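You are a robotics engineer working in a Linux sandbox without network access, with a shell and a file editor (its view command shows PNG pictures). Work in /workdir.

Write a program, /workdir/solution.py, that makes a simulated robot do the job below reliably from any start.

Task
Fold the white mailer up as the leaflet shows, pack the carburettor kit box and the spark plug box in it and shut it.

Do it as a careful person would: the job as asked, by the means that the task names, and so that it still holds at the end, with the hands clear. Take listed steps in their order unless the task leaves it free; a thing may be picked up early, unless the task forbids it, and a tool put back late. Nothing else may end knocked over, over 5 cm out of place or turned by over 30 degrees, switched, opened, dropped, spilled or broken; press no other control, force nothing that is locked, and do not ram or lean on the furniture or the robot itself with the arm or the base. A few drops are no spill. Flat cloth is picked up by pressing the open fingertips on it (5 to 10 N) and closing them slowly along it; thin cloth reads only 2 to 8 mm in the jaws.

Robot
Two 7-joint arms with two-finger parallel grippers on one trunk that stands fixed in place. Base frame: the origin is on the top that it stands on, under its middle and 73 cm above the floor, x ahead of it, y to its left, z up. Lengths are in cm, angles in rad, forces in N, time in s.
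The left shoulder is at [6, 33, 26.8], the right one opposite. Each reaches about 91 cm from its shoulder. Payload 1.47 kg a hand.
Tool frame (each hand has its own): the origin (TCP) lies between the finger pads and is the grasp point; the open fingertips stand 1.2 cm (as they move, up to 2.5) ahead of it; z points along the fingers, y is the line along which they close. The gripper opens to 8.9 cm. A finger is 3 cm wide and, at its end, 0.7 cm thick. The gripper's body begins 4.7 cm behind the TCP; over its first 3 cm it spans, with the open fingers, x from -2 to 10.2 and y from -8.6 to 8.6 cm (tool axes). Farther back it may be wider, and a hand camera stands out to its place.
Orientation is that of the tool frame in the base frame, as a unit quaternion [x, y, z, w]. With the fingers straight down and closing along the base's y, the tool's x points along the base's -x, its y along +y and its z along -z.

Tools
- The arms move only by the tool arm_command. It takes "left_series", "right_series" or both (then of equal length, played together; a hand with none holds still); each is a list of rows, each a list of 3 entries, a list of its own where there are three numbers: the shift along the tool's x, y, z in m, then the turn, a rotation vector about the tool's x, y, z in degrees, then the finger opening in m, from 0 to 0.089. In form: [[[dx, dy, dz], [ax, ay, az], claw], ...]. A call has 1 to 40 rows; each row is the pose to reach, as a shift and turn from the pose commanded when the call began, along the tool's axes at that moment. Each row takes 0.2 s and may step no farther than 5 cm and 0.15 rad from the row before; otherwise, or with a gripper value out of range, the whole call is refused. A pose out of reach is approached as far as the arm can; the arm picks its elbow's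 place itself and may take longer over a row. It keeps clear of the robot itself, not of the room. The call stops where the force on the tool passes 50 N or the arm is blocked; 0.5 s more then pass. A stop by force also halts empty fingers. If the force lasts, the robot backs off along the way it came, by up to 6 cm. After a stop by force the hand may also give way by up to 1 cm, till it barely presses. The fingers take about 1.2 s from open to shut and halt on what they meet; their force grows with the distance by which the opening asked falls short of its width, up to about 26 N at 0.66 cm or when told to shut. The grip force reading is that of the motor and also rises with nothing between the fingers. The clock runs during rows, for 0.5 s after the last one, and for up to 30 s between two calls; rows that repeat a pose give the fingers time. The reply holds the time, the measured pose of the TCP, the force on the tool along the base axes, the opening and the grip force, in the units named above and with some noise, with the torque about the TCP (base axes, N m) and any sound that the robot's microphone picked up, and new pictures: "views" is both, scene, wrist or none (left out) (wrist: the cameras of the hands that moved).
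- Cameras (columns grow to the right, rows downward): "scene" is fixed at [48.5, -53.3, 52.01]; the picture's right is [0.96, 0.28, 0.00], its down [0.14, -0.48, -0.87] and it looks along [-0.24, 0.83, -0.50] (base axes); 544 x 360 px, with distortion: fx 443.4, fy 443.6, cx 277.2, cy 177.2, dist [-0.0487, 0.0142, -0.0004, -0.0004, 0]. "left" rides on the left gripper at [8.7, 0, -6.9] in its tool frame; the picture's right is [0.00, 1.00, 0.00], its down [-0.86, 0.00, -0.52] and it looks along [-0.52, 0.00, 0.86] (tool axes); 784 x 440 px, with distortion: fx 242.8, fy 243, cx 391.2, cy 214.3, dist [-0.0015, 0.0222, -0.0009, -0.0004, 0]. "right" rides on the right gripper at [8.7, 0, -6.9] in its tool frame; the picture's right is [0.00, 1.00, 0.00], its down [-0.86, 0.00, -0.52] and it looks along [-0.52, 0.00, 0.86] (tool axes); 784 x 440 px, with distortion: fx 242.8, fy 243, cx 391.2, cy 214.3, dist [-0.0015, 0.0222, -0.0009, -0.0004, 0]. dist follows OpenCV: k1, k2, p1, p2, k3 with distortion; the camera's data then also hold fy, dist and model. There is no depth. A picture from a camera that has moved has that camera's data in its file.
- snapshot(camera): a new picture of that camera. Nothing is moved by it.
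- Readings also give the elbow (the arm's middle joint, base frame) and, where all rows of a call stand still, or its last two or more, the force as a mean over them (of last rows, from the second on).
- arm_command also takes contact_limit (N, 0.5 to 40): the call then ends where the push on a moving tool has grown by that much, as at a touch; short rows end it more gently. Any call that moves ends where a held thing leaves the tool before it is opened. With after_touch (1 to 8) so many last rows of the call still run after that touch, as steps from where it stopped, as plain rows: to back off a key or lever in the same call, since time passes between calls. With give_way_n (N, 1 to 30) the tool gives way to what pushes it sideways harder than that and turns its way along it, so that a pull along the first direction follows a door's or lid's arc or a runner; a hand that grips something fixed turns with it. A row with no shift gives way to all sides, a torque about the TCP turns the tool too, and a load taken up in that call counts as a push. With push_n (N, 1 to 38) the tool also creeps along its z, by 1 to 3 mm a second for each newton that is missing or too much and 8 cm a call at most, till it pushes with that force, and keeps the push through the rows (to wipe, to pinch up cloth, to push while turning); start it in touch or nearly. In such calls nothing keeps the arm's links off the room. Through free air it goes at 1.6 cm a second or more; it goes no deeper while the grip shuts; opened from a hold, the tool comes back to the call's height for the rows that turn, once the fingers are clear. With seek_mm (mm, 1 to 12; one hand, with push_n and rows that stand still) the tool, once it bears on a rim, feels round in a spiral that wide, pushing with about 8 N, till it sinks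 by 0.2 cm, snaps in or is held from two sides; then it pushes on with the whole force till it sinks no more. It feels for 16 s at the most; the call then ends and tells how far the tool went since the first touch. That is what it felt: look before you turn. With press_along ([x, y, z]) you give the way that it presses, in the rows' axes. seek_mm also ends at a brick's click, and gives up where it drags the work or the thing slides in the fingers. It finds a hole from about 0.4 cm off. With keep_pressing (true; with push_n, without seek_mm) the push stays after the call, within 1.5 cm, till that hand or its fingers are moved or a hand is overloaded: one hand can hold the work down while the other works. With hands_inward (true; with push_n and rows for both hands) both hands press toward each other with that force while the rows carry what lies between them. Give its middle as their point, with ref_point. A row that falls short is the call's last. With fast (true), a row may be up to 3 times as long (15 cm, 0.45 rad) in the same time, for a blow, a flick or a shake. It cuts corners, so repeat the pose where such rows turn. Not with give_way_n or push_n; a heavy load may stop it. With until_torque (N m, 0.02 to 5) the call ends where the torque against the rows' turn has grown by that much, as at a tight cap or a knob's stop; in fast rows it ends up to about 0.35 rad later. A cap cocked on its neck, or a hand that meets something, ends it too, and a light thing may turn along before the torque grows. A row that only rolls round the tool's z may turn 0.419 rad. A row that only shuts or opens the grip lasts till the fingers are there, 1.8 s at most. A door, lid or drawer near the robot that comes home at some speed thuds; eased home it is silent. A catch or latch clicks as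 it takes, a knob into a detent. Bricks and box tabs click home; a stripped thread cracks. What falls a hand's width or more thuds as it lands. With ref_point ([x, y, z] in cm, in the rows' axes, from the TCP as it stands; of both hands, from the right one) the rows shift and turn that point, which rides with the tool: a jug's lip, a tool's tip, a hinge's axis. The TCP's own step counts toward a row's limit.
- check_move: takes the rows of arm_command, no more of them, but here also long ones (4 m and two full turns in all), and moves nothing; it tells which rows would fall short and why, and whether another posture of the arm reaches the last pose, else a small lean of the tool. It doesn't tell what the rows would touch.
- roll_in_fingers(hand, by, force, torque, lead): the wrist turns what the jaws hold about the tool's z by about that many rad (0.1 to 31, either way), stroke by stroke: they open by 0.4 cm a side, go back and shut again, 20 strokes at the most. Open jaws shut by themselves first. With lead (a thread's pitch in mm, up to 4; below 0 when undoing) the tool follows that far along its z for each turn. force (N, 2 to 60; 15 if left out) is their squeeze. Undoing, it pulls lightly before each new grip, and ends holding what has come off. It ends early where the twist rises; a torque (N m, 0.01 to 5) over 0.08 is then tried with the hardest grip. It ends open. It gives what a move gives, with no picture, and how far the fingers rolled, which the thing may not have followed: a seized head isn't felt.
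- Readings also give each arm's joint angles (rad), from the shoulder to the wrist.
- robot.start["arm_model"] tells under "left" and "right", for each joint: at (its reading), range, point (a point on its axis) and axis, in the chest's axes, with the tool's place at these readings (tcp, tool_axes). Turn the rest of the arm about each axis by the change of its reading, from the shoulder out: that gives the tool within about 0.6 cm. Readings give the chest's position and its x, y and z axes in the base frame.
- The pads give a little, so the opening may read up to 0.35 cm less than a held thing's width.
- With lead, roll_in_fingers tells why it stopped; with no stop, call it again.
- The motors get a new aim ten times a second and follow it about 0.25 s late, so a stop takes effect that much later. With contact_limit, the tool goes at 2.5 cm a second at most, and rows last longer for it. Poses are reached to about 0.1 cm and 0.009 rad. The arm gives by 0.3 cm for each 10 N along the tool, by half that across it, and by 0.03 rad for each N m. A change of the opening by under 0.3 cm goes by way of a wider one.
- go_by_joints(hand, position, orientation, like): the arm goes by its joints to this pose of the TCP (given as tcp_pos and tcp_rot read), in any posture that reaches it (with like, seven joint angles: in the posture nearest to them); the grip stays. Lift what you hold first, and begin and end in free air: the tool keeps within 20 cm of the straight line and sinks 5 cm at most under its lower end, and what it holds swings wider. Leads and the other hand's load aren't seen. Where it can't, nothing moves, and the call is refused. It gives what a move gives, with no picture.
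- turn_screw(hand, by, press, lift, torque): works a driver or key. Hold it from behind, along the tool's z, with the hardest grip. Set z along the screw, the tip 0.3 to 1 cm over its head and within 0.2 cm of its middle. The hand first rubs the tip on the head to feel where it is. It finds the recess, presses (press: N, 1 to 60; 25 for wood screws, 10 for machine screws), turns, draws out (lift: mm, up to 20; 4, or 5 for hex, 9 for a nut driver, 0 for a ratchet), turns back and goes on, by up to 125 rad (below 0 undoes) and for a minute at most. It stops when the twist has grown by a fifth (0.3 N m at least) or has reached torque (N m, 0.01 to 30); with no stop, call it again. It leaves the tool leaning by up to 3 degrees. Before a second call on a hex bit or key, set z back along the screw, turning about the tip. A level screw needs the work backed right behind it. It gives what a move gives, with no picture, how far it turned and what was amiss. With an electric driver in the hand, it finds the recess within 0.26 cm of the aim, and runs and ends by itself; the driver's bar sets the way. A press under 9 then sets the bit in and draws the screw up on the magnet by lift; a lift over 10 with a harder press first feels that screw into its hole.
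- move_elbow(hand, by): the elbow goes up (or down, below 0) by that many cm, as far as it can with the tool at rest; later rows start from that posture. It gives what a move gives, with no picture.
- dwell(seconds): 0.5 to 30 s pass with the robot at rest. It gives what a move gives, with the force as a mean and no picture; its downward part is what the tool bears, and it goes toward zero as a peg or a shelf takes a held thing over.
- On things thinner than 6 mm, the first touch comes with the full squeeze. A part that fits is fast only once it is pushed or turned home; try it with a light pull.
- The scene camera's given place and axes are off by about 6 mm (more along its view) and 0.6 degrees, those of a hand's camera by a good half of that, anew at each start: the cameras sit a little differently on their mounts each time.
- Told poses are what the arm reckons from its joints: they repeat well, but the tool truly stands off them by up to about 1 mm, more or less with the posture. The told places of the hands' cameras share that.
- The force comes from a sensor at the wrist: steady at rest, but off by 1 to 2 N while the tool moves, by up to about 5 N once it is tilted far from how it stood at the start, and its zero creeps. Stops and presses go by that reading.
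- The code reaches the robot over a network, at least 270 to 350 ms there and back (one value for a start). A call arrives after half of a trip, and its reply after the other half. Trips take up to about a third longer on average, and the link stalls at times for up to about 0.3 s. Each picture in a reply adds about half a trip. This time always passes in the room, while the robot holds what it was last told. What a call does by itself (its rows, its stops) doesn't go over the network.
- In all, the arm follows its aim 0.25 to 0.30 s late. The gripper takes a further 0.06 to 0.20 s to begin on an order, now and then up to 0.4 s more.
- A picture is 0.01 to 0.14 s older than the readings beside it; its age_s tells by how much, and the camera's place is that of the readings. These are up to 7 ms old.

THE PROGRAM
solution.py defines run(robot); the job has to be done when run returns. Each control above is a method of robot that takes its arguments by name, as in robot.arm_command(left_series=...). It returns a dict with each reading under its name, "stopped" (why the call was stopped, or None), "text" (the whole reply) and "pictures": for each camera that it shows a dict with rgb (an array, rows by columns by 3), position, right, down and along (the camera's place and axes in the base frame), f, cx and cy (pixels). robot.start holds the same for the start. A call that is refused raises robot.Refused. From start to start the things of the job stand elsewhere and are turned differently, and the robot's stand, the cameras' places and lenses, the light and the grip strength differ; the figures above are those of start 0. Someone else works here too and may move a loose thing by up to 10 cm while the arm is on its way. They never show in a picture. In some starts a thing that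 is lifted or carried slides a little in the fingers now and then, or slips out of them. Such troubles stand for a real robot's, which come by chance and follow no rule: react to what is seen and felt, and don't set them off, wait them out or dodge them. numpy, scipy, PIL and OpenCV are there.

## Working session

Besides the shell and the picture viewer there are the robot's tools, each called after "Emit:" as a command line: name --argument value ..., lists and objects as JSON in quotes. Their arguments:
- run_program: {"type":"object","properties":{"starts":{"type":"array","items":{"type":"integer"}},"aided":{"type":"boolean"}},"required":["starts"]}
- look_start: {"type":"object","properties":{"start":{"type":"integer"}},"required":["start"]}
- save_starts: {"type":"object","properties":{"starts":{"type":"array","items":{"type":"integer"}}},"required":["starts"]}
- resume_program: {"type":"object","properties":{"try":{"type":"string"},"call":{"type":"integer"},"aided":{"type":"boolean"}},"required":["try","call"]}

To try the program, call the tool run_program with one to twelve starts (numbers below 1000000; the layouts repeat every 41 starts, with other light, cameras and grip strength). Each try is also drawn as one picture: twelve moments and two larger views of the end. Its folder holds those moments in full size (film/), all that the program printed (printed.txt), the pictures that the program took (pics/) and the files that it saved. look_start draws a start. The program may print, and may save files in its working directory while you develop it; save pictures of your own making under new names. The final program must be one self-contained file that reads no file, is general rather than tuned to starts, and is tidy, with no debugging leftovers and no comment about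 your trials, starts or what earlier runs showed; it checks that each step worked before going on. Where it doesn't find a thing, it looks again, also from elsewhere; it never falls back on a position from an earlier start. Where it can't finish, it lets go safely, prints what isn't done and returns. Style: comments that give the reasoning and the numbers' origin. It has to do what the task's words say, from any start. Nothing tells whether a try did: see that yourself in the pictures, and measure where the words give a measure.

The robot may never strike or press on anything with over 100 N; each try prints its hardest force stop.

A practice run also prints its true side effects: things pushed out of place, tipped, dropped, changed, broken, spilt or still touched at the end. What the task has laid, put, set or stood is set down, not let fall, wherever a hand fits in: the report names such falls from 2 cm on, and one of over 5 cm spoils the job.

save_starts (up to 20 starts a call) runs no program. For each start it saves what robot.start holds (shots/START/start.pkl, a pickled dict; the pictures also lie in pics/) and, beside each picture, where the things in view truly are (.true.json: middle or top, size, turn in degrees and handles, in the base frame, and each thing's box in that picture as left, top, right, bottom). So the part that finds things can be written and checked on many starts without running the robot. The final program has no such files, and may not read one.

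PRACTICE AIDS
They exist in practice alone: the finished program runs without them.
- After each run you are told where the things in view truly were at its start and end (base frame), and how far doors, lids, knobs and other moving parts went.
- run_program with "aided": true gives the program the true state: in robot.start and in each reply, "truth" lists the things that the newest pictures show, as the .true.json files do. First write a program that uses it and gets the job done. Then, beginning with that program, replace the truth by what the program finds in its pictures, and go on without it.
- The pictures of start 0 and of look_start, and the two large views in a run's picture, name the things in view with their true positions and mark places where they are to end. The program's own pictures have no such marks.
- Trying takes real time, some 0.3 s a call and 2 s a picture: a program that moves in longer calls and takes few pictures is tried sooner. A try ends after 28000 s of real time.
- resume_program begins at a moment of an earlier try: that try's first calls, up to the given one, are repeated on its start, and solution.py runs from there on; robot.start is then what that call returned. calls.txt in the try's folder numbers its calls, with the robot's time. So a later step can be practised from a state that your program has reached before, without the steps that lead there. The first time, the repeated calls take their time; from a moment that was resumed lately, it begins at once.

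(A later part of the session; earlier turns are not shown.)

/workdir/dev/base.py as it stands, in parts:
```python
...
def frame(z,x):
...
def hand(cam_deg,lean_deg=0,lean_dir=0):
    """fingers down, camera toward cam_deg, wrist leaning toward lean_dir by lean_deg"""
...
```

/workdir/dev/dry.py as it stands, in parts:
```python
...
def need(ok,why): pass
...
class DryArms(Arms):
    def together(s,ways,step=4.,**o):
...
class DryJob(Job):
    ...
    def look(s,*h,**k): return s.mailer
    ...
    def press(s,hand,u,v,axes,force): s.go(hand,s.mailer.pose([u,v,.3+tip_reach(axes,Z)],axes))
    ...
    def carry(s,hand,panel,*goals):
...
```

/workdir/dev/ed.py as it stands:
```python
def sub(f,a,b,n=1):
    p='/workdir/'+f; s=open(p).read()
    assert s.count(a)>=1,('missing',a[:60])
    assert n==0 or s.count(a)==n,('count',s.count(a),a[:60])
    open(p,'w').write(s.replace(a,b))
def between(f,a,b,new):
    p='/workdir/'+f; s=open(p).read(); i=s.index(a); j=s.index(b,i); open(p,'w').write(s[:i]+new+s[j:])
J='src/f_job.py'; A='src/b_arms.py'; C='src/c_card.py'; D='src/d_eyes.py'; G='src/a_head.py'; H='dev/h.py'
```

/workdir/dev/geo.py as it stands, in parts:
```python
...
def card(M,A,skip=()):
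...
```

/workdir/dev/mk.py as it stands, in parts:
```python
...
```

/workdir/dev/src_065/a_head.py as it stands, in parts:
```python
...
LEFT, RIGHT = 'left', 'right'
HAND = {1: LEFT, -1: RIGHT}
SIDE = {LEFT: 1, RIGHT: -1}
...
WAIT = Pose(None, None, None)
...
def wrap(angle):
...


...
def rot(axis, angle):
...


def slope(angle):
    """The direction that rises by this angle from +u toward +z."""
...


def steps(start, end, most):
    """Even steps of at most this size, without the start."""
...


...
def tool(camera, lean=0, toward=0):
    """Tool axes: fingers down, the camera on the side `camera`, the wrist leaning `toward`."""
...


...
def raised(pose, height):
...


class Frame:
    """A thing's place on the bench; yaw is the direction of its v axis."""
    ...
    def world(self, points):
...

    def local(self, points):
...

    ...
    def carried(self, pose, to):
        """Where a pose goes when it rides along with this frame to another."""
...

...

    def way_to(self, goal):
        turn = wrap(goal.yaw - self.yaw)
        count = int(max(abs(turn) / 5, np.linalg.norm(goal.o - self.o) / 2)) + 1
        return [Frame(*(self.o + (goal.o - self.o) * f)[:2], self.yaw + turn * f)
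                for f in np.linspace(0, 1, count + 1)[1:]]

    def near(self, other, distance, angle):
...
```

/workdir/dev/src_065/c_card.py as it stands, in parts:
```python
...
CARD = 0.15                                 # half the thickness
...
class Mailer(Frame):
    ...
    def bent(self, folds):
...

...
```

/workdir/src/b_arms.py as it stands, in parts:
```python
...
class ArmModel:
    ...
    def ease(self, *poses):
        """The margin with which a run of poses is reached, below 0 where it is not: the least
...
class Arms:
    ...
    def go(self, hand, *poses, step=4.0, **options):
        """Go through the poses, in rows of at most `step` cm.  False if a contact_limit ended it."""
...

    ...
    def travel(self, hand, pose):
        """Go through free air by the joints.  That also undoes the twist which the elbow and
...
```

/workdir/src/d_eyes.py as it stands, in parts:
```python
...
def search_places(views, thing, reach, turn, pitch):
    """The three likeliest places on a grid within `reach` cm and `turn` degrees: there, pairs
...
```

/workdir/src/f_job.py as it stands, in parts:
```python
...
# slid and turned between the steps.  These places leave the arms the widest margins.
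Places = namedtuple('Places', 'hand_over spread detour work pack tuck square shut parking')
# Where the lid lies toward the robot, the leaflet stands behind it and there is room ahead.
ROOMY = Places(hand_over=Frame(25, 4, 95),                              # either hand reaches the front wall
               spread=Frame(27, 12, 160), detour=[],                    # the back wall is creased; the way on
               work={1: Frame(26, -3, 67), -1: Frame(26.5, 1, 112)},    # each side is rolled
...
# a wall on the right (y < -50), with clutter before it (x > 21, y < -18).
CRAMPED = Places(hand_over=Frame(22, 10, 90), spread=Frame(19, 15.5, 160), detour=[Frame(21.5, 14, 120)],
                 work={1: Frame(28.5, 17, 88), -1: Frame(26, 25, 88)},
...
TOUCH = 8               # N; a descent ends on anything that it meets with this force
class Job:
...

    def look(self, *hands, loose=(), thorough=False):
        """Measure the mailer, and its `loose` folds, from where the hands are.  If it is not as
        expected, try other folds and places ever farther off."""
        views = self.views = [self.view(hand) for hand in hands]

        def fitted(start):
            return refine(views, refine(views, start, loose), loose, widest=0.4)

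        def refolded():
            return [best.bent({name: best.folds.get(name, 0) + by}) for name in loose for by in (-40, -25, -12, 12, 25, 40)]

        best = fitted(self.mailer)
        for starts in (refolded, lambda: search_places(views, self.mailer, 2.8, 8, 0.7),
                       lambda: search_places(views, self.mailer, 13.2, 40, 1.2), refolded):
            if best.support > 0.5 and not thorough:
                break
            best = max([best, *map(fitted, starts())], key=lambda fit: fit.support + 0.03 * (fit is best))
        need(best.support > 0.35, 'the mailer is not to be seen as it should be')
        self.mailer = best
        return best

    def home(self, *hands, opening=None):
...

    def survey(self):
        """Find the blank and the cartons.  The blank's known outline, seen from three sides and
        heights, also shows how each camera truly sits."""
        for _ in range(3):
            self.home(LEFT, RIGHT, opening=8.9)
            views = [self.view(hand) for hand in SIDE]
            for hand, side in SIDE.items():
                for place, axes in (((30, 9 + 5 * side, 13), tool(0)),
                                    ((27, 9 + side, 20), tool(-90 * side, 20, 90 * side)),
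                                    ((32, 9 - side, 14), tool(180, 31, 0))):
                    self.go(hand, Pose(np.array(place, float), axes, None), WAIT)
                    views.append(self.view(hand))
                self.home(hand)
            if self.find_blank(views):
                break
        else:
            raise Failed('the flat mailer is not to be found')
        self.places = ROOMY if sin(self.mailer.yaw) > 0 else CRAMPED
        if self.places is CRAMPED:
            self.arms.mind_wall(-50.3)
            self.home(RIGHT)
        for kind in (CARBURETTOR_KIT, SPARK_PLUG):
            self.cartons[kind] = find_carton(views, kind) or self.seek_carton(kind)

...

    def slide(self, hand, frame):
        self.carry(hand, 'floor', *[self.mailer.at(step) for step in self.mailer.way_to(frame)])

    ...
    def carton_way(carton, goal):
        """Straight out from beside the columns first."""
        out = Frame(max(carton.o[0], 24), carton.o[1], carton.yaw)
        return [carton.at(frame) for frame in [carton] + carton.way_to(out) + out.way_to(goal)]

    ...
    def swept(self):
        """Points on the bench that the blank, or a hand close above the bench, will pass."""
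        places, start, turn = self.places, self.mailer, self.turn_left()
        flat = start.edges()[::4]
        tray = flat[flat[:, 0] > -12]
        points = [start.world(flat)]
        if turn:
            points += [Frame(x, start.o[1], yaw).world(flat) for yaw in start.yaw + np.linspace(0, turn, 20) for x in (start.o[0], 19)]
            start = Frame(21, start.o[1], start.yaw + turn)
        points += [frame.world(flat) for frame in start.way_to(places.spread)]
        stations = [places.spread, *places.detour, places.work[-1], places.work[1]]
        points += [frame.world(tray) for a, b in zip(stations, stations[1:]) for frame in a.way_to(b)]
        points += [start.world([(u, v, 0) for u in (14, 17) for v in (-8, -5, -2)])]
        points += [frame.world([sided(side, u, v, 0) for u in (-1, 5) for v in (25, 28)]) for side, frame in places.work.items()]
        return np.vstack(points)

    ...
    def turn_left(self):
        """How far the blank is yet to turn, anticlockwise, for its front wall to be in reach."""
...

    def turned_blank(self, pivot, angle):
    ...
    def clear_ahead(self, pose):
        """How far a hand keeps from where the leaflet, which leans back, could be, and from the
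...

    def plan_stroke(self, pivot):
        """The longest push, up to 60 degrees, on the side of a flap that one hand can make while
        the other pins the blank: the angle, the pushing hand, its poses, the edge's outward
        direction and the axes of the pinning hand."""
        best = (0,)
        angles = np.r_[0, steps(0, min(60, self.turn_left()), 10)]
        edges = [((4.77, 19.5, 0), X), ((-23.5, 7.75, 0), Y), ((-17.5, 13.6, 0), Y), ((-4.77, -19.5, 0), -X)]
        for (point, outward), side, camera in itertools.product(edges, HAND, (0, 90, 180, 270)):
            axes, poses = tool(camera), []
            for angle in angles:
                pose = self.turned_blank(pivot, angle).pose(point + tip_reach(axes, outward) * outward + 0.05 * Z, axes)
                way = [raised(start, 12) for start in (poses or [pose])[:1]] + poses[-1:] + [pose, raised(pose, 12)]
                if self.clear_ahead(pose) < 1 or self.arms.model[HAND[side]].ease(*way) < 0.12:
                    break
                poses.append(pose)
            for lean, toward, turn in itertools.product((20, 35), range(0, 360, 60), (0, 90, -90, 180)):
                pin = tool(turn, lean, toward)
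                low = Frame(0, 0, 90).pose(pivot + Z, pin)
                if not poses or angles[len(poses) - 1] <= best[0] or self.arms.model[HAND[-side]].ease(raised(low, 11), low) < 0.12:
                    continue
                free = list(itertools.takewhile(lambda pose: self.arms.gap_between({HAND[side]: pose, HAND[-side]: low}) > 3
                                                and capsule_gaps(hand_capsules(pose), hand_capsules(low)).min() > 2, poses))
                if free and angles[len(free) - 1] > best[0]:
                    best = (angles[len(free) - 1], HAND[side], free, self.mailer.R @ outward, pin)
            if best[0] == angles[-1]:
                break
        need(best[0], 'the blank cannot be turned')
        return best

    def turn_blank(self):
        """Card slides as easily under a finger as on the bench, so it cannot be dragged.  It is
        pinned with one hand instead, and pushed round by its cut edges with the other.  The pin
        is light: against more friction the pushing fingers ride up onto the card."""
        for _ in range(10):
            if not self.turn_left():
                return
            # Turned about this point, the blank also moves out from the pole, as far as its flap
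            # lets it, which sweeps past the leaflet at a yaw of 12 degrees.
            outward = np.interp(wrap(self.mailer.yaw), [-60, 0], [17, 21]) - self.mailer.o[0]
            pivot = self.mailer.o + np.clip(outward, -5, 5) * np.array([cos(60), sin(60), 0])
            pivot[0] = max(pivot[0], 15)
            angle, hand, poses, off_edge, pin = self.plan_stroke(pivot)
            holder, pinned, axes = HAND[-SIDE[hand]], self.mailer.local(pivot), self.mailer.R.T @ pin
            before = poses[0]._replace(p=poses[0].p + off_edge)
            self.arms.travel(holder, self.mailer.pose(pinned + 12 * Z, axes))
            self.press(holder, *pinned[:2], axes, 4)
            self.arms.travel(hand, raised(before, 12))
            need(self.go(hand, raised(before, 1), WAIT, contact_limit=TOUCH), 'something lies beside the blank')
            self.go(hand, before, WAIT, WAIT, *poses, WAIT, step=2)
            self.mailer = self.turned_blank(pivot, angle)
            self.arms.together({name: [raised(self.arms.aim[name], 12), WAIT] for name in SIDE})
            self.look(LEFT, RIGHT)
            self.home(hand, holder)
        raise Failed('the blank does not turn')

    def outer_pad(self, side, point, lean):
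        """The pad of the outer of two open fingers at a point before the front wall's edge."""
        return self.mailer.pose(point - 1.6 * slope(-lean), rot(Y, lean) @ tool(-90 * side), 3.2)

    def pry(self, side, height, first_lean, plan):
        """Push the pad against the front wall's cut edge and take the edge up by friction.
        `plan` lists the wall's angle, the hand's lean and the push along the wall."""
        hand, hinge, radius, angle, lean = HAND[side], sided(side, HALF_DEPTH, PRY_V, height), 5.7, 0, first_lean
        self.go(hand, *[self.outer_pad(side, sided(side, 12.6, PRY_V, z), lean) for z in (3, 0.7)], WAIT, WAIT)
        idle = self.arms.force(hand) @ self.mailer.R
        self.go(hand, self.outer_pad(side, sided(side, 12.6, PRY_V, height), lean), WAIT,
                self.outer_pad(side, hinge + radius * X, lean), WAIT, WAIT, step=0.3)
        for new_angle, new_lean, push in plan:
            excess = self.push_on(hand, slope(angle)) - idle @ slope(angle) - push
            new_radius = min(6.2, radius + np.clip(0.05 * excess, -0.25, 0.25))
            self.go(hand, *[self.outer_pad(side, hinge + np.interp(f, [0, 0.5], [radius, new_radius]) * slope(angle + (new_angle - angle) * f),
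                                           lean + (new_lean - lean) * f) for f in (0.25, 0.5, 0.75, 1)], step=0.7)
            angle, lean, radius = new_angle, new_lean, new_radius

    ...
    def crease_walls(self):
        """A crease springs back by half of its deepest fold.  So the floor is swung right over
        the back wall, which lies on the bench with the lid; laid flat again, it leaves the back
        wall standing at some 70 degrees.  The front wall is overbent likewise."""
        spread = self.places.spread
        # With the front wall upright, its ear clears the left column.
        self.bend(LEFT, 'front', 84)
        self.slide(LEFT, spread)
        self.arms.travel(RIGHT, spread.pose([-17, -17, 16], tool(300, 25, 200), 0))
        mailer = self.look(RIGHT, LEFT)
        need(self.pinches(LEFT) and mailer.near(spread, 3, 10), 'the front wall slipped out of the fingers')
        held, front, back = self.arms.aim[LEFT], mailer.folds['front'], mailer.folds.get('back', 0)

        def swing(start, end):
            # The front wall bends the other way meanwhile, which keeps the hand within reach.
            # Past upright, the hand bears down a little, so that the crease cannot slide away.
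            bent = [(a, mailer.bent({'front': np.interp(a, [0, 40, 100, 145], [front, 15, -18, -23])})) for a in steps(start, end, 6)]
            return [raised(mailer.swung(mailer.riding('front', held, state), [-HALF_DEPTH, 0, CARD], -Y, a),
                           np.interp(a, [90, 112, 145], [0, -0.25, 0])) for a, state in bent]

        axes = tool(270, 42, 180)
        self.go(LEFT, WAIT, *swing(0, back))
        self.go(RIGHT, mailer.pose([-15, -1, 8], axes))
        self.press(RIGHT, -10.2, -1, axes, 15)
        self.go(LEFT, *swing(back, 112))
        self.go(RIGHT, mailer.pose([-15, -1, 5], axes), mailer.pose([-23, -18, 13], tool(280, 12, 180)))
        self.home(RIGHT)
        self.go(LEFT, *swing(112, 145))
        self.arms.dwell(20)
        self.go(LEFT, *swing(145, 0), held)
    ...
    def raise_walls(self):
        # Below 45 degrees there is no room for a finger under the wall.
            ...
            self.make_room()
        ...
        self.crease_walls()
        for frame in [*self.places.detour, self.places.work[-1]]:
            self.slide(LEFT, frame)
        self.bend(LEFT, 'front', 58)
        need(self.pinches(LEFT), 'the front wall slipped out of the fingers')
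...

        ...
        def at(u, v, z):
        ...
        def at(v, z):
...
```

```bash
cd /workdir/dev; cp -r ../src src_070; cat > e71.py <<'EOF'
from ed import *
sub(J,"'hand_over spread detour work","'hand_over lead_in spread detour work")
sub(J,"               spread=Frame(27, 12, 160), detour=[],                    # the back wall is creased; the way on",
      "               lead_in=[], spread=Frame(27, 12, 160), detour=[],        # the back wall is creased; ways to and from")
sub(J,"CRAMPED = Places(hand_over=Frame(22, 10, 90), spread=Frame(19, 15.5, 160), detour=[Frame(21.5, 14, 120)],",
      "CRAMPED = Places(hand_over=Frame(22, 10, 90), lead_in=[Frame(17.5, 9, 155)], spread=Frame(18.3, 14.7, 160),\n                 detour=[Frame(21.5, 14, 120), Frame(25, 14, 95)],")
sub(J,"def slide(self, hand, frame):\n        self.carry(hand, 'floor', *[self.mailer.at(step) for step in self.mailer.way_to(frame)])",
      "def slide(self, hand, *frames):\n        self.carry(hand, 'floor', *[self.mailer.at(step) for step in self.mailer.way_to(*frames)])")
sub(G,"""    def way_to(self, goal):
        turn = wrap(goal.yaw - self.yaw)
        count = int(max(abs(turn) / 5, np.linalg.norm(goal.o - self.o) / 2)) + 1
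        return [Frame(*(self.o + (goal.o - self.o) * f)[:2], self.yaw + turn * f)
                for f in np.linspace(0, 1, count + 1)[1:]]
""","""    def way_to(self, goal, *later):
        turn = wrap(goal.yaw - self.yaw)
        count = int(max(abs(turn) / 5, np.linalg.norm(goal.o - self.o) / 2)) + 1
        way = [Frame(*(self.o + (goal.o - self.o) * f)[:2], self.yaw + turn * f) for f in np.linspace(0, 1, count + 1)[1:]]
        return way + goal.way_to(*later) if later else way
""")
sub(J,"[carton] + carton.way_to(out) + out.way_to(goal)]","[carton] + carton.way_to(out, goal)]")
between(J,"        points += [frame.world(flat) for frame in start.way_to(places.spread)]","        points += [start.world([(u, v, 0) for u in (14, 17)",
"""        points += [frame.world(flat) for frame in start.way_to(*places.lead_in, places.spread)]
        points += [frame.world(tray) for frame in places.spread.way_to(*places.detour, places.work[-1], places.work[1])]
""")
sub(J,"self.slide(LEFT, spread)","self.slide(LEFT, *self.places.lead_in, spread)")
sub(J,"""        for frame in [*self.places.detour, self.places.work[-1]]:
            self.slide(LEFT, frame)
""","""        self.slide(LEFT, *self.places.detour, self.places.work[-1])
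""")
# crease press
between(J,"        axes = tool(270, 42, 180)\n","        self.home(RIGHT)\n        self.go(LEFT, *swing(112, 145))",
"""        # The right hand holds the back wall down; leaning this way, its wrist stays bent.
        axes = tool(270, 50, 215)
        self.go(LEFT, WAIT, *swing(0, back))
        self.go(RIGHT, mailer.pose([-15, -7, 5], axes))
        self.press(RIGHT, -10.2, -5, axes, 15)
        self.go(LEFT, *swing(back, 112))
        self.go(RIGHT, mailer.pose([-15, -7, 5], axes), aside)
""")
sub(J,"        self.arms.travel(RIGHT, spread.pose([-17, -17, 16], tool(300, 25, 200), 0))\n",
      "        aside = spread.pose([-21, -19, 13], tool(270, 30, 215))\n        self.arms.travel(RIGHT, aside)\n")
# look guesses
sub(J,"def look(self, *hands, loose=(), thorough=False):","def look(self, *hands, loose=(), guesses=(), thorough=False):")
sub(J,"        expected, try other folds and places ever farther off.","        expected, try other guesses, other folds and places ever farther off.")
sub(J,"for starts in (refolded, lambda: search_places(views, self.mailer, 2.8, 8, 0.7),","for starts in (lambda: guesses, refolded, lambda: search_places(views, self.mailer, 2.8, 8, 0.7),")
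# turning
between(J,"    def plan_stroke(self, pivot):","            for lean, toward, turn in itertools",
'''    def plan_stroke(self, pivot):
        """The longest push, up to 60 degrees, on the side of a flap that one hand can make while
        the other pins the blank: the angle, the pushing hand, its poses and the axes of the
        pinning hand."""
        best = (0, None, None, None)
        angles = np.r_[0, steps(0, min(60, self.turn_left()), 10)]
        edges = [((4.77, 19.5), 0), ((-23.5, 7.75), 90), ((-17.5, 13.6), 90), ((-4.77, -19.5), 180)]
        for (point, facing), side, camera_side in itertools.product(edges, HAND, HAND):
            before, first = (self.outer_pad(camera_side, [*point, CARD] + rot(Z, facing) @ X * gap, 9, facing) for gap in (1, 0))
            poses = []
            for angle in angles:
                pose = self.mailer.carried(first, self.turned_blank(pivot, angle))
                way = [raised(before, 12)] + poses[-1:] + [pose, raised(pose, 12)]
                if self.clear_ahead(pose) < 1 or self.arms.model[HAND[side]].ease(*way) < 0.12:
                    break
                poses.append(pose)
''')
sub(J,"best = (angles[len(free) - 1], HAND[side], free, self.mailer.R @ outward, pin)","best = (angles[len(free) - 1], HAND[side], [before] + free, pin)")
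sub(J,"        need(best[0], 'the blank cannot be turned')\n","")
between(J,"            angle, hand, poses, off_edge, pin = self.plan_stroke(pivot)","            self.home(hand, holder)",
'''            angle, hand, poses, pin = self.plan_stroke(pivot)
            if not angle:
                return
            holder, pinned, axes = HAND[-SIDE[hand]], self.mailer.local(pivot), self.mailer.R.T @ pin
            self.arms.travel(holder, self.mailer.pose(pinned + 12 * Z, axes))
            self.press(holder, *pinned[:2], axes, 4)
            self.arms.travel(hand, raised(poses[0], 12))
            self.go(hand, raised(poses[0], 3), WAIT)
            self.go(hand, raised(poses[0], 0.6), WAIT, WAIT, *poses, WAIT, step=2, contact_limit=TOUCH)
            self.arms.together({name: [raised(self.arms.aim[name], 12), WAIT] for name in SIDE})
            # The pad may have slipped over the edge at any point of its way.
            *guesses, self.mailer = (self.turned_blank(pivot, a) for a in np.r_[0, steps(0, angle, 5)])
            self.look(LEFT, RIGHT, guesses=guesses)
''')
between(J,"    def outer_pad(self, side, point, lean):","    def pry(self",
'''    def outer_pad(self, side, point, lean, facing=0):
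        """The pad of the outer of two open fingers at a point before a cut edge, which faces
        this way from +u.  The lean keeps the inner finger off the card."""
        about = rot(Z, facing)
        return self.mailer.pose(point - 1.6 * about @ slope(-lean), about @ rot(Y, lean) @ tool(-90 * side), 3.2)

''')
EOF
python e71.py; cat dbg.py dry.py | head -120
```

```text
from elb import *
import time
for n,M in((10,Mailer(14.8,-1.2,-80,{})),(23,Mailer(9.6,15.1,-82,{})),(38,Mailer(15.4,14.7,-61,{}))):
    REC.clear(); JOINT.clear(); j=DryJob(M); j.home(LEFT,RIGHT,opening=8.9); ps=j.plan_stroke
    def p(pv):
        t=time.time(); b=ps(pv); print(n,np.round(pv),round(b[0]),b[1],np.round(b[2][0].p),np.round(b[2][-1].p),np.round(b[4][:,2],2),round(time.time()-t,1),'s'); return b
    j.plan_stroke=p; j.turn_blank(); print(j.mailer.o,j.mailer.yaw, j.plan_prying()[:2])
    j.raise_walls(); print('wall'); walltable()
print('ALL'); playas(Mailer(20,13,80,{}),CRAMPED); table(); print('wall'); walltable()
print('ROOMY'); playas(Mailer(22,10,90,{}),ROOMY); table([])
# dry run: records every commanded pose with the mailer's state
import sys,pickle,glob
exec(''.join(open(f).read() for f in sorted(glob.glob('/workdir/src/[a-y]_*.py'))))
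START=pickle.load(open('/workdir/shots/31/start.pkl','rb'))
class FR:
    start=START
    class Refused(Exception): pass
def need(ok,why): pass
REC=[]; JOB=[]
def who():
    fr=sys._getframe(2); ch=[]
    while fr and len(ch)<3:
        if fr.f_code.co_name not in('bj','playas','both','go','together','travel','<listcomp>','<module>','play','carry','slide','bend'): ch.append(fr.f_code.co_name)
        fr=fr.f_back
    return '<'.join(ch)
class DryArms(Arms):
    def together(s,ways,step=4.,**o):
        paths={h:s.cut(s.aim[h],p,4) for h,p in ways.items()}; n=max(map(len,paths.values())); w=who()
        for i in range(n):
            for h,p in paths.items(): s.aim[h]=p[min(i,len(p)-1)]
            REC.append((w,tuple(paths),dict(s.aim),s.job.mailer))
        s.heard='click'; return True
    def by_joints(s,h,p): s.aim[h]=p._replace(claw=s.aim[h].claw); REC.append((who(),(h,),dict(s.aim),s.job.mailer)); return True
    def dwell(s,t): pass
    def force(s,h): return np.zeros(3)
class DryJob(Job):
    def __init__(s,M,cramped=False):
        Job.__init__(s,FR); s.arms=DryArms(FR); s.arms.job=s; JOB[:]=[s]; s.go=s.arms.go; s.mailer=M; s.places=ROOMY if sin(M.yaw)>0 and not cramped else CRAMPED
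        if s.places is CRAMPED: s.arms.mind_wall(-50.3)
    def look(s,*h,**k): return s.mailer
    def pinches(s,h,*a): return s.arms.aim[h].claw==0 and s.arms.aim[h].p[2]<20
    def holds(s,*a): return True
    def press(s,hand,u,v,axes,force): s.go(hand,s.mailer.pose([u,v,.3+tip_reach(axes,Z)],axes))
    def push_on(s,*a): return 0
    def press_top(s,side,width,force,idle): s.go(HAND[side],s.astride(side,1.2,width))
    def make_room(s): pass
    def carry(s,hand,panel,*goals):
        M,a=s.mailer,s.arms.aim[hand]
        for g in goals: s.mailer=g; s.go(hand,M.riding(panel,a,g))
def leaflet_gap(P,c,yaw):
    F=Frame(*c,yaw); L=F.local(P)   # u points to the robot
    a=np.array([9.65,0]); b=np.array([-9.65,26.5]); q=L[:,[0,2]]; n=np.array([26.5,19.3])/np.hypot(26.5,19.3)
    d=np.maximum((q-a)@n,q[:,1]-26.5); s=np.abs(L[:,1])-21
    return np.where((d>0)&(s>0),np.hypot(d,s),np.maximum(d,s))
def box_gap(P,c,half):
    o=np.abs(P-c)-half; return np.linalg.norm(np.maximum(o,0),axis=1)+np.minimum(o.max(1),0)
OBST={'L10':lambda P:leaflet_gap(P,(51.9,5),-85),'L23':lambda P:leaflet_gap(P,(52.3,22.4),-99),'L38':lambda P:leaflet_gap(P,(52.1,15.8),-99),
      'B':lambda P:box_gap(P,np.array([32.5,-33,0]),np.array([11.5,15,8.5]))}
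def hand_pts(p):
    C=hand_capsules(p); f=np.linspace(0,1,4)[:,None]
    return np.vstack([a+(b-a)*f for a,b,r in C]),np.repeat([r for a,b,r in C],4)
def table(keys=None,ease=True):
    out={}; A=DryArms(FR); last={}
    for i,(w,hs,aim,M) in enumerate(REC):
        if not out or list(out)[-1][0]!=w: out[w,i]={}
        o=out[list(out)[-1]]
        def put(k,v): o[k]=min(o.get(k,99),v)
        for h in hs:
            P,r=hand_pts(aim[h])
            for k,f in OBST.items(): put(k+h[0],(f(P)-r).min())
            if ease and (h not in last or np.linalg.norm(last[h].p-aim[h].p)>2 or np.abs(last[h].R-aim[h].R).max()>.2): put('e'+h[0],A.model[h].ease(aim[h])*10); last[h]=aim[h]
        E=M.world(M.edges())
        for k,f in OBST.items(): put(k+'m',f(E).min())
        up=E[E[:,2]>1]
        if len(up): put('pole',capsule_gaps([(p,p,0) for p in up],POLE+COLUMN[LEFT]+COLUMN[RIGHT]).min())
    for (w,i),o in out.items():
        bad={k:round(v,1) for k,v in o.items() if v<(1.2 if k[0]!='e' else .5) and (keys is None or k[0] in 'ep' or k[:-1] in keys)}
        if bad: print(w,' '.join(f'{k}={v}' for k,v in bad.items()))
def play(M,pack=True):
    REC.clear(); j=DryJob(M,True); j.home(LEFT,RIGHT,opening=8.9); j.raise_walls(); j.first_side(); j.second_side()
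    j.restore(j.places.pack)
    for kind,c in((CARBURETTOR_KIT,(26,56,90)),(SPARK_PLUG,(26,62,90)),(CARBURETTOR_KIT,(28,-27,90))):
        j.cartons[kind]=Carton(*c,kind)
        def pick(kind,plan):
            e,h,c,g,goal=plan(j.cartons[kind]); print('pack ease',round(e,2),h,g); j.arms.travel(h,j.carton_grip(c,*g)); return h,c,g,goal
        j.pick=pick; j.put_in(kind); j.home(LEFT,RIGHT)
    j.crease_tuck(); j.shut_lid(); return j
if __name__=='__main__':
    import time
    for n,M in((10,Mailer(14.8,-1.2,-80,{})),(23,Mailer(9.6,15.1,-82,{})),(38,Mailer(15.4,14.7,-61,{}))):
        REC.clear(); j=DryJob(M); j.home(LEFT,RIGHT,opening=8.9); ps=j.plan_stroke
        def p(pv):
            t=time.time(); b=ps(pv); print(n,round(b[0]),b[1],np.round(b[2][0].p),np.round(b[2][-1].p),np.round(b[4][:,2],2),round(time.time()-t,1),'s'); return b
        j.plan_stroke=p; j.turn_blank(); print(j.mailer.o,j.mailer.yaw)
        j.raise_walls(); table([f'L{n}']+['B']*(n>10))
    play(Mailer(22,13,80,{})); table()
```

```bash
cd /workdir/dev; sed -i 's/b=ps(pv); print(n,np.round(pv)/b=ps(pv); b[0] and print(n,np.round(pv)/' dbg.py; timeout 400 python dbg.py 2>&1 | tail -70
```

```text
Traceback (most recent call last):
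  File "/workdir/dev/dbg.py", line 7, in <module>
    j.plan_stroke=p; j.turn_blank(); print(j.mailer.o,j.mailer.yaw, j.plan_prying()[:2])
                     ~~~~~~~~~~~~^^
  File "<string>", line 1177, in turn_blank
  File "/workdir/dev/dbg.py", line 6, in p
    t=time.time(); b=ps(pv); b[0] and print(n,np.round(pv),round(b[0]),b[1],np.round(b[2][0].p),np.round(b[2][-1].p),np.round(b[4][:,2],2),round(time.time()-t,1),'s'); return b
                                                                                                                              ~^^^
IndexError: tuple index out of range
```

```bash
cd /workdir/dev; sed -i 's/b\[4\]\[:,2\]/b[3][:,2]/' dbg.py; timeout 400 python dbg.py 2>&1 | tail -70
```

```text
10 [16.  1.  0.] 60 left [ 34. -11.   3.] [35. 11.  3.] [ 0.17 -0.3  -0.94] 1.1 s
10 [18.  1.  0.] 40 left [36. 11.  3.] [24. 19.  3.] [-0.34  0.   -0.94] 15.0 s
10 [20.  0.  0.] 60 left [39.  1.  3.] [28. 17.  3.] [ 0.17 -0.3  -0.94] 1.7 s
[21.         -1.51675293  0.        ] 80.0 (np.float64(0.18141757284885518), 1)
wall
pry_front_wall<raise_walls 2.3 ([18, -7, 15], [-18, -38, 44], np.float64(0.8))
home<pry_front_wall<raise_walls J 2.9 ([18, -5, 18], [-15, -37, 47], np.float64(0.7))
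23 [15. 19.  0.] 60 left [34. 11.  3.] [31. 32.  3.] [ 0.17  0.3  -0.94] 2.4 s
23 [18. 16.  0.] 60 left [32.  1.  3.] [37. 22.  3.] [ 0.17  0.3  -0.94] 1.9 s
23 [20. 14.  0.] 42 left [38. 21.  3.] [27. 31.  3.] [ 0.34 -0.   -0.94] 2.1 s
[20.57160381 12.42408044  0.        ] 80.0 (np.float64(0.2557787775821362), 1)
wall
38 [16. 16.  0.] 60 right [21. -5.  3.] [36. 11.  3.] [-0.34  0.   -0.94] 2.3 s
38 [19. 18.  0.] 60 left [36. 10.  3.] [34. 30.  3.] [ 0.17  0.3  -0.94] 1.0 s
38 [21. 15.  0.] 21 left [35. 29.  3.] [28. 33.  3.] [ 0.34 -0.   -0.94] 1.2 s
[20.9562377  14.69188914  0.        ] 80.0 (np.float64(0.220604628572982), 1)
wall
turn_blank J 2.8 ([21, -5, 15], [-4, -39, 54], np.float64(0.4))
ALL
crease_walls<raise_walls L10m=0.7 L23m=-0.1 L38m=0.6
press<crease_walls<raise_walls L10m=0.7 L23m=-0.1 L38m=0.6
crease_walls<raise_walls L10m=0.7 L23m=-0.1 L38m=0.6
home<crease_walls<raise_walls L10m=0.7 L23m=-0.1 L38m=0.6
crease_walls<raise_walls L10m=0.7 L23m=-0.1 L38m=0.6
raise_walls L10m=0.8 L23m=-0.5 L38m=0.2
fold_ears<clasp_ears<first_side er=-0.0
let_go<shut_lid L38r=0.5
shut_lid el=0.1
wall
take_hold<enter_wings<shut_lid 2.7 ([19, -7, 22], [-12, -37, 50], np.float64(0.5))
shut_lid 1.9 ([25, -6, 20], [-12, -38, 50], np.float64(0.5))
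ROOMY
```

```bash
cd /workdir/dev; python mk.py survey shut_lid - v
```

```text
(no output)
```

Emit:
run_program --starts '[10,23,38]' --aided true

```text
start 10: the program ran to its end; ended at 1156 s after 402 calls; force stops 0; side effects: none; picture: runs/071_start10/film.png
truly, at the start (base frame, cm): white mailer middle [14.8, -1.2, 0.2], turned -80.0 degrees; carburettor kit box middle [21.2, -31.5, 0.9], turned 37.0 degrees; white mailer inside top [15.2, -1.1, 0.3], turned -80.0 degrees; spark plug box middle [23.3, 43.3, 1.1], turned 4.0 degrees; leaflet middle [51.9, 5.0, 13.3], turned -85.0 degrees; white mailer right lid wing middle [32.8, -8.7, 0.2], turned to 0.0 degrees (shut 90.0, open 0.0); white mailer tuck flap middle [38.7, 2.9, 0.2], turned to -0.0 degrees (shut 90.0, open 0.0); white mailer right back ear middle [24.8, -10.9, 0.2], turned to 0.0 degrees (shut 90.0, open 0.0); white mailer lid middle [31.0, 1.6, 0.2], turned to -0.0 degrees (shut 90.0, open 0.0); white mailer left lid wing middle [29.2, 12.0, 0.2], turned to 0.0 degrees (shut 90.0, open 0.0); white mailer back wall middle [23.0, 0.2, 0.2], turned to -0.0 degrees (shut 90.0, open 0.0); white mailer right wall top middle [17.6, -17.0, 0.2], turned to -0.0 degrees (shut 90.0, open 0.0); white mailer right inner wall middle [18.2, -20.3, 0.2], turned to -0.0 degrees (shut 90.0, open 0.0); white mailer right outer wall middle [17.0, -13.5, 0.2], turned to -0.0 degrees (shut 90.0, open 0.0); white mailer left back ear middle [21.0, 11.3, 0.2], turned to 0.0 degrees (shut 90.0, open 0.0); grease tin middle [67.0, -39.0, 3.1], turned -90.0 degrees
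truly, at the end (base frame, cm): white mailer middle [25.6, 23.2, 1.9], turned 103.0 degrees; carburettor kit box middle [21.2, -31.5, 0.9], turned 37.0 degrees; white mailer inside top [25.1, 23.1, 1.9], turned 103.0 degrees; spark plug box middle [26.3, 56.0, 1.1], turned 0.0 degrees; white mailer right front ear middle [28.6, 35.4, 6.5], turned to 0.0 degrees (shut 90.0, open 0.0); white mailer front wall middle [31.1, 24.4, 6.6], turned to 55.8 degrees (shut 90.0, open 0.0); white mailer right outer wall middle [22.8, 35.4, 1.9], turned to 0.1 degrees (shut 90.0, open 0.0); white mailer right wall top middle [22.0, 38.8, 1.9], turned to -0.1 degrees (shut 90.0, open 0.0); white mailer right inner wall middle [21.3, 42.1, 1.9], turned to 0.1 degrees (shut 90.0, open 0.0); leaflet middle [51.9, 5.0, 13.3], turned -85.0 degrees; white mailer right back ear middle [15.4, 32.5, 0.2], turned to -0.3 degrees (shut 90.0, open 0.0); white mailer left front ear middle [33.5, 13.5, 6.5], turned to 0.0 degrees (shut 90.0, open 0.0); white mailer back wall middle [17.7, 21.4, 0.2], turned to 20.6 degrees (shut 90.0, open 0.0); white mailer right lid wing middle [7.5, 29.9, 0.2], turned to -1.1 degrees (shut 90.0, open 0.0); white mailer left outer wall middle [28.3, 11.0, 1.9], turned to 0.4 degrees (shut 90.0, open 0.0); white mailer left inner wall middle [29.8, 4.3, 2.0], turned to 0.0 degrees (shut 90.0, open 0.0)
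truly, parts that move: white mailer right lid wing turns from 90 (shut) to 0 (open) degrees: 0 at the start, -1.1 to 0.2 on the way, -1.1 at the end; white mailer tuck flap turns from 90 (shut) to 0 (open) degrees: -0 at the start, -0 to 0.4 on the way, 0.4 at the end; white mailer right back ear turns from 90 (shut) to 0 (open) degrees: 0 at the start, -0.3 to 0.2 on the way, -0.3 at the end; white mailer lid turns from 90 (shut) to 0 (open) degrees: -0 at the start, -2.2 to 8.1 on the way, -2.2 at the end; white mailer left lid wing turns from 90 (shut) to 0 (open) degrees: 0 at the start, 0 to 0.6 on the way, 0.6 at the end; white mailer back wall turns from 90 (shut) to 0 (open) degrees: -0 at the start, -0 to 139.9 on the way, 20.6 at the end; white mailer right wall top turns from 90 (shut) to 0 (open) degrees: -0 at the start, -0.2 to -0 on the way, -0.1 at the end; white mailer right inner wall turns from 90 (shut) to 0 (open) degrees: -0 at the start, -0 to 0.1 on the way, 0.1 at the end
21 survey sup 0.89 at [14.8, -1.2] -80 err u-0.00 v0.02 y-0.1
45 turn_blank sup 0.92 at [15.1, 0.1] -44 err u0.06 v-0.04 y0.4
57 turn_blank sup 0.94 at [15.5, 0.4] -5 err u0.03 v-0.07 y-0.2
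69 turn_blank sup 0.88 at [16.0, 0.7] 2 err u0.01 v0.02 y0.0
81 turn_blank sup 0.91 at [16.4, 1.0] 6 err u0.17 v-0.02 y-0.0
94 turn_blank sup 0.92 at [16.8, 1.1] 9 err u0.11 v-0.06 y0.4
106 turn_blank sup 0.91 at [17.0, 1.3] 13 err u0.10 v-0.04 y-0.5
118 turn_blank sup 0.91 at [17.4, 1.7] 19 err u0.12 v-0.10 y-0.4
130 turn_blank sup 0.93 at [17.5, 1.8] 21 err u0.03 v-0.07 y-0.4
142 turn_blank sup 0.92 at [17.7, 2.0] 24 err u0.03 v-0.08 y-0.0
155 turn_blank sup 0.91 at [17.8, 2.1] 26 err u0.00 v-0.01 y0.1
Trouble: the blank does not turn.
  withdraw at call 157
163 attempt sup 0.86 at [17.8, 2.1] 26 err u-0.14 v0.00 y0.1 front=0/0 back=0/0
175 turn_blank sup 0.93 at [18.0, 2.3] 29 err u0.06 v-0.08 y0.0
187 turn_blank sup 0.93 at [18.1, 2.4] 31 err u0.01 v-0.06 y0.4
199 turn_blank sup 0.91 at [18.2, 2.5] 35 err u0.04 v-0.09 y-0.3
211 turn_blank sup 0.91 at [18.3, 2.7] 37 err u0.07 v-0.11 y-0.1
223 turn_blank sup 0.91 at [18.4, 2.8] 40 err u0.03 v-0.09 y-0.3
235 turn_blank sup 0.90 at [18.4, 2.9] 41 err u0.03 v-0.02 y0.2
247 turn_blank sup 0.91 at [18.5, 3.1] 45 err u0.01 v-0.10 y0.3
259 turn_blank sup 0.92 at [18.5, 3.3] 47 err u0.01 v-0.07 y0.4
271 turn_blank sup 0.94 at [18.4, 3.5] 51 err u0.08 v0.01 y0.2
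283 turn_blank sup 0.90 at [18.4, 3.7] 55 err u0.06 v0.01 y0.2
Trouble: the blank does not turn.
  withdraw at call 285
291 attempt sup 0.81 at [18.4, 3.7] 55 err u-0.08 v0.06 y0.1 front=0/0 back=0/0
303 turn_blank sup 0.92 at [18.4, 3.9] 59 err u-0.02 v-0.04 y-0.3
315 turn_blank sup 0.90 at [18.3, 4.0] 60 err u-0.00 v0.04 y-0.2
327 turn_blank sup 0.92 at [18.3, 4.1] 61 err u-0.02 v-0.00 y-0.3
339 pry_front_wall sup 0.90 at [18.3, 4.1] 61 err u-0.05 v-0.09 y-0.4
362 take_hold sup 0.82 at [21.8, 9.8] 90 err u-0.07 v0.06 y0.6 front=55/54
371 crease_walls sup 0.63 at [18.3, 14.7] 160 err u0.08 v0.06 y-0.2
Trouble: the front wall slipped out of the fingers.
  withdraw at call 388
396 attempt LOST sup 0.00 at [25.6, 23.2] 103 err u0.34 v1.81 y-15.0 TILT 20 front=58/56 back=70/21
Trouble: the mailer is not to be seen as it should be.
  withdraw at call 396
400 attempt LOST sup 0.00 at [25.6, 23.2] 103 err u0.34 v1.81 y-15.0 TILT 20 front=58/56 back=70/21
Trouble: the mailer is not to be seen as it should be.
  withdraw at call 400
FAILED in raise_walls 402

start 23: the program ran to its end; ended at 242 s after 91 calls; force stops 0; side effects: none; picture: runs/071_start23/film.png
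truly, at the start (base frame, cm): white mailer middle [9.6, 15.1, 0.2], turned -82.0 degrees; carburettor kit box middle [26.8, -1.5, 0.9], turned 13.0 degrees; white mailer inside top [10.0, 15.2, 0.3], turned -82.0 degrees; spark plug box middle [6.2, 65.6, 1.1], turned 146.0 degrees; leaflet middle [52.3, 22.4, 13.3], turned -99.0 degrees; white mailer tuck flap middle [33.6, 18.6, 0.2], turned to -0.0 degrees (shut 90.0, open 0.0); white mailer right lid wing middle [27.4, 7.1, 0.2], turned to 0.0 degrees (shut 90.0, open 0.0); white mailer lid middle [25.9, 17.5, 0.2], turned to -0.0 degrees (shut 90.0, open 0.0); white mailer right back ear middle [19.3, 5.2, 0.2], turned to 0.0 degrees (shut 90.0, open 0.0); grease tin middle [67.0, -19.0, 3.1], turned -90.0 degrees; white mailer back wall middle [17.8, 16.3, 0.2], turned to -0.0 degrees (shut 90.0, open 0.0); white mailer left lid wing middle [24.3, 27.9, 0.2], turned to 0.0 degrees (shut 90.0, open 0.0); blue tray middle [29.5, 104.0, 1.8], turned -90.0 degrees; white mailer right wall top middle [11.9, -0.7, 0.2], turned to -0.0 degrees (shut 90.0, open 0.0); white mailer right outer wall middle [11.4, 2.7, 0.2], turned to -0.0 degrees (shut 90.0, open 0.0); white mailer right inner wall middle [12.4, -4.1, 0.2], turned to -0.0 degrees (shut 90.0, open 0.0)
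truly, at the end (base frame, cm): white mailer middle [9.6, 15.1, 0.2], turned -82.0 degrees; carburettor kit box middle [33.7, -8.5, 0.9], turned 8.0 degrees; white mailer inside top [10.0, 15.2, 0.3], turned -82.0 degrees; spark plug box middle [6.2, 65.6, 1.1], turned 146.0 degrees; white mailer left lid wing middle [24.3, 27.9, 0.2], turned to 0.0 degrees (shut 90.0, open 0.0); white mailer left back ear middle [16.0, 27.4, 0.2], turned to 0.0 degrees (shut 90.0, open 0.0); white mailer tuck flap middle [33.6, 18.6, 0.2], turned to -0.0 degrees (shut 90.0, open 0.0); grease tin middle [67.0, -19.0, 3.1], turned -90.0 degrees; leaflet middle [52.3, 22.4, 13.3], turned -99.0 degrees; blue t-shirt middle [33.3, -35.3, 4.8], its own corners (two of the hem, then the upper outer ends) [[42.7, -34.4, 0.8], [32.3, -37.2, 0.6], [41.4, -22.4, 1.6], [40.2, -41.2, 0.5]], the middle of its top edge [22.3, -32.0, 0.9], 12% lying open; white mailer lid middle [25.9, 17.5, 0.2], turned to -0.0 degrees (shut 90.0, open 0.0); washing basket middle [32.5, -33.0, 4.3], turned -90.0 degrees; hand cleaner tin middle [66.0, -31.0, 5.0], turned -90.0 degrees; white mailer back wall middle [17.8, 16.3, 0.2], turned to -0.0 degrees (shut 90.0, open 0.0); white mailer left inner wall middle [6.8, 34.3, 0.2], turned to -0.0 degrees (shut 90.0, open 0.0); white mailer left outer wall middle [7.8, 27.5, 0.2], turned to -0.0 degrees (shut 90.0, open 0.0)
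truly, parts that move: white mailer tuck flap turns from 90 (shut) to 0 (open) degrees: -0 at the start, -0 to -0 on the way, -0 at the end; white mailer right lid wing turns from 90 (shut) to 0 (open) degrees: 0 at the start, 0 to 0 on the way, 0 at the end; white mailer lid turns from 90 (shut) to 0 (open) degrees: -0 at the start, -0 to -0 on the way, -0 at the end; white mailer right back ear turns from 90 (shut) to 0 (open) degrees: 0 at the start, 0 to 0 on the way, 0 at the end; white mailer back wall turns from 90 (shut) to 0 (open) degrees: -0 at the start, -0 to -0 on the way, -0 at the end; white mailer left lid wing turns from 90 (shut) to 0 (open) degrees: 0 at the start, 0 to 0 on the way, 0 at the end; white mailer right wall top turns from 90 (shut) to 0 (open) degrees: -0 at the start, -0 to -0 on the way, -0 at the end; white mailer right outer wall turns from 90 (shut) to 0 (open) degrees: -0 at the start, -0 to -0 on the way, -0 at the end
42 survey sup 0.86 at [9.6, 15.1] -82 err u0.04 v0.02 y0.5
carton off spark plug box [3.7039213  0.87498682]
REFUSED ['pick:979', 'park:1034'] it found no way there; nothing moved
REFUSED ['pick:979', 'park:1034'] it found no way there; nothing moved
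Trouble: the left hand cannot go to [39. -8. 17.].
  withdraw at call 59
63 attempt sup 0.77 at [9.6, 15.1] -82 err u0.02 v-0.04 y0.6 back=0/-0
REFUSED ['pick:979', 'park:1034'] it found no way there; nothing moved
REFUSED ['pick:979', 'park:1034'] it found no way there; nothing moved
Trouble: the left hand cannot go to [39. -8. 17.].
  withdraw at call 64
68 attempt sup 0.77 at [9.6, 15.1] -82 err u0.02 v-0.04 y0.6 back=0/-0
REFUSED ['pick:979', 'park:1034'] it found no way there; nothing moved
REFUSED ['pick:979', 'park:1034'] it found no way there; nothing moved
Trouble: the left hand cannot go to [39. -8. 17.].
  withdraw at call 69
73 attempt sup 0.77 at [9.6, 15.1] -82 err u0.02 v-0.04 y0.6 back=0/-0
REFUSED ['pick:979', 'park:1034'] it found no way there; nothing moved
REFUSED ['pick:979', 'park:1034'] it found no way there; nothing moved
Trouble: the left hand cannot go to [39. -8. 17.].
  withdraw at call 74
78 attempt sup 0.78 at [9.6, 15.1] -82 err u0.02 v-0.04 y0.6 back=0/-0
REFUSED ['pick:979', 'park:1034'] it found no way there; nothing moved
REFUSED ['pick:979', 'park:1034'] it found no way there; nothing moved
Trouble: the left hand cannot go to [39. -8. 17.].
  withdraw at call 79
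FAILED in raise_walls 81

start 38: the program ran to its end; ended at 1558 s after 506 calls; force stops 0; side effects: none; picture: runs/071_start38/film.png
truly, at the start (base frame, cm): white mailer middle [15.4, 14.7, 0.2], turned -61.0 degrees; carburettor kit box middle [12.8, -7.5, 0.9], turned 166.0 degrees; spark plug box middle [13.7, 61.0, 1.1], turned -87.0 degrees; leaflet middle [52.1, 15.8, 13.3], turned -99.0 degrees; white mailer right lid wing middle [34.8, 13.4, 0.2], turned to 0.0 degrees (shut 90.0, open 0.0); white mailer right back ear middle [27.9, 8.8, 0.2], turned to 0.0 degrees (shut 90.0, open 0.0); white mailer right inner wall middle [24.6, -2.3, 0.2], turned to -0.0 degrees (shut 90.0, open 0.0); white mailer right wall top middle [23.0, 0.7, 0.2], turned to -0.0 degrees (shut 90.0, open 0.0); white mailer tuck flap middle [36.6, 26.3, 0.2], turned to -0.0 degrees (shut 90.0, open 0.0); white mailer lid middle [29.8, 22.6, 0.2], turned to -0.0 degrees (shut 90.0, open 0.0); white mailer right outer wall middle [21.3, 3.8, 0.2], turned to -0.0 degrees (shut 90.0, open 0.0); white mailer back wall middle [22.7, 18.7, 0.2], turned to -0.0 degrees (shut 90.0, open 0.0); grease tin middle [67.0, -19.0, 3.1], turned -90.0 degrees
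truly, at the end (base frame, cm): white mailer middle [16.7, 16.2, 0.2], turned -24.0 degrees; carburettor kit box middle [34.3, 54.8, 0.9], turned 167.0 degrees; white mailer inside top [16.9, 16.5, 0.3], turned -24.0 degrees; spark plug box middle [26.1, 56.0, 1.1], turned 0.0 degrees; white mailer tuck flap middle [26.7, 38.2, 0.2], turned to -0.0 degrees (shut 90.0, open 0.0); white mailer lid middle [23.5, 31.1, 0.2], turned to 0.0 degrees (shut 90.0, open 0.0); white mailer right lid wing middle [33.0, 26.8, 0.2], turned to 0.0 degrees (shut 90.0, open 0.0); white mailer back wall middle [20.1, 23.7, 0.2], turned to 0.0 degrees (shut 90.0, open 0.0); white mailer left lid wing middle [13.9, 35.5, 0.2], turned to 0.0 degrees (shut 90.0, open 0.0); white mailer right back ear middle [30.3, 18.9, 0.2], turned to 0.0 degrees (shut 90.0, open 0.0); grease tin middle [67.0, -19.0, 3.1], turned -90.0 degrees; blue t-shirt middle [33.3, -35.3, 4.8], its own corners (two of the hem, then the upper outer ends) [[42.7, -34.4, 0.8], [32.3, -37.2, 0.6], [41.4, -22.4, 1.6], [40.2, -41.2, 0.5]], the middle of its top edge [22.3, -32.0, 0.9], 12% lying open; washing basket middle [32.5, -33.0, 4.3], turned -90.0 degrees; hand cleaner tin middle [66.0, -31.0, 5.0], turned -90.0 degrees; white mailer left back ear middle [9.8, 28.2, 0.2], turned to 0.0 degrees (shut 90.0, open 0.0); leaflet middle [52.1, 15.8, 13.3], turned -99.0 degrees
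truly, parts that move: white mailer right lid wing turns from 90 (shut) to 0 (open) degrees: 0 at the start, 0 to 0 on the way, 0 at the end; white mailer right back ear turns from 90 (shut) to 0 (open) degrees: 0 at the start, 0 to 0 on the way, 0 at the end; white mailer right inner wall turns from 90 (shut) to 0 (open) degrees: -0 at the start, -0 to 0.2 on the way, 0 at the end; white mailer right wall top turns from 90 (shut) to 0 (open) degrees: -0 at the start, -0.2 to -0 on the way, -0 at the end; white mailer tuck flap turns from 90 (shut) to 0 (open) degrees: -0 at the start, -0 to -0 on the way, -0 at the end; white mailer lid turns from 90 (shut) to 0 (open) degrees: -0 at the start, -0 to -0 on the way, 0 at the end; white mailer right outer wall turns from 90 (shut) to 0 (open) degrees: -0 at the start, -0 to -0 on the way, 0 at the end; white mailer back wall turns from 90 (shut) to 0 (open) degrees: -0 at the start, -0 to -0 on the way, 0 at the end
call 184
190 attempt sup 0.85 at [16.4, 15.5] -48 err u0.09 v0.04 y-0.2 back=-0/-0
202 turn_blank sup 0.92 at [16.5, 15.6] -47 err u0.10 v0.03 y0.3
215 turn_blank sup 0.90 at [16.6, 15.7] -44 err u0.05 v0.06 y-0.3
227 turn_blank sup 0.89 at [16.7, 15.7] -43 err u0.03 v-0.02 y0.0
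240 turn_blank sup 0.91 at [16.7, 15.8] -42 err u0.03 v0.04 y0.2
253 turn_blank sup 0.90 at [16.8, 15.8] -41 err u0.04 v-0.04 y0.2
265 turn_blank sup 0.85 at [16.8, 15.9] -40 err u0.04 v0.04 y-0.0
277 turn_blank sup 0.87 at [16.8, 15.9] -39 err u0.07 v0.03 y-0.2
289 turn_blank sup 0.87 at [16.8, 15.9] -38 err u0.04 v0.06 y-0.3
301 turn_blank sup 0.86 at [16.9, 15.9] -37 err u0.04 v0.04 y0.3
313 turn_blank sup 0.88 at [17.0, 16.0] -35 err u0.09 v0.07 y-0.1
Trouble: the blank does not turn.
  withdraw at call 315
321 attempt sup 0.87 at [17.0, 16.0] -35 err u0.08 v0.03 y-0.2 back=-0/-0
333 turn_blank sup 0.88 at [17.1, 16.0] -34 err u0.12 v0.02 y-0.1
345 turn_blank sup 0.92 at [17.1, 16.0] -33 err u0.06 v0.01 y-0.3
357 turn_blank sup 0.90 at [17.2, 16.0] -32 err u0.09 v-0.03 y0.0
369 turn_blank sup 0.90 at [17.2, 16.0] -31 err u0.05 v-0.01 y-0.0
381 turn_blank sup 0.90 at [17.2, 16.0] -30 err u0.02 v0.03 y-0.4
393 turn_blank sup 0.90 at [17.3, 16.1] -28 err u0.04 v0.03 y0.0
405 turn_blank sup 0.91 at [17.4, 16.1] -27 err u0.05 v-0.02 y0.1
417 turn_blank sup 0.91 at [17.5, 16.2] -25 err u0.12 v-0.02 y-0.3
429 turn_blank sup 0.88 at [17.5, 16.2] -25 err u0.09 v0.01 y0.5
REFUSED ['turn_blank:1183', 'raise_walls:1309'] it found no way there; nothing moved
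REFUSED ['turn_blank:1183', 'raise_walls:1309'] it found no way there; nothing moved
Trouble: the left hand cannot go to [33.  4. 15.].
  withdraw at call 438
446 attempt sup 0.86 at [17.3, 16.1] -25 err u0.02 v-0.07 y0.3 back=-0/0
REFUSED ['turn_blank:1183', 'raise_walls:1309'] it found no way there; nothing moved
REFUSED ['turn_blank:1183', 'raise_walls:1309'] it found no way there; nothing moved
Trouble: the left hand cannot go to [33.  4. 15.].
  withdraw at call 454
461 attempt sup 0.86 at [17.0, 16.1] -25 err u0.02 v-0.07 y0.0 back=-0/0
473 turn_blank sup 0.87 at [17.0, 16.1] -25 err u0.01 v0.00 y0.5
485 turn_blank sup 0.82 at [17.0, 16.1] -24 err u0.02 v0.03 y-0.0
REFUSED ['turn_blank:1183', 'raise_walls:1309'] it found no way there; nothing moved
REFUSED ['turn_blank:1183', 'raise_walls:1309'] it found no way there; nothing moved
Trouble: the left hand cannot go to [33.  4. 15.].
  withdraw at call 494
FAILED in raise_walls 500
```

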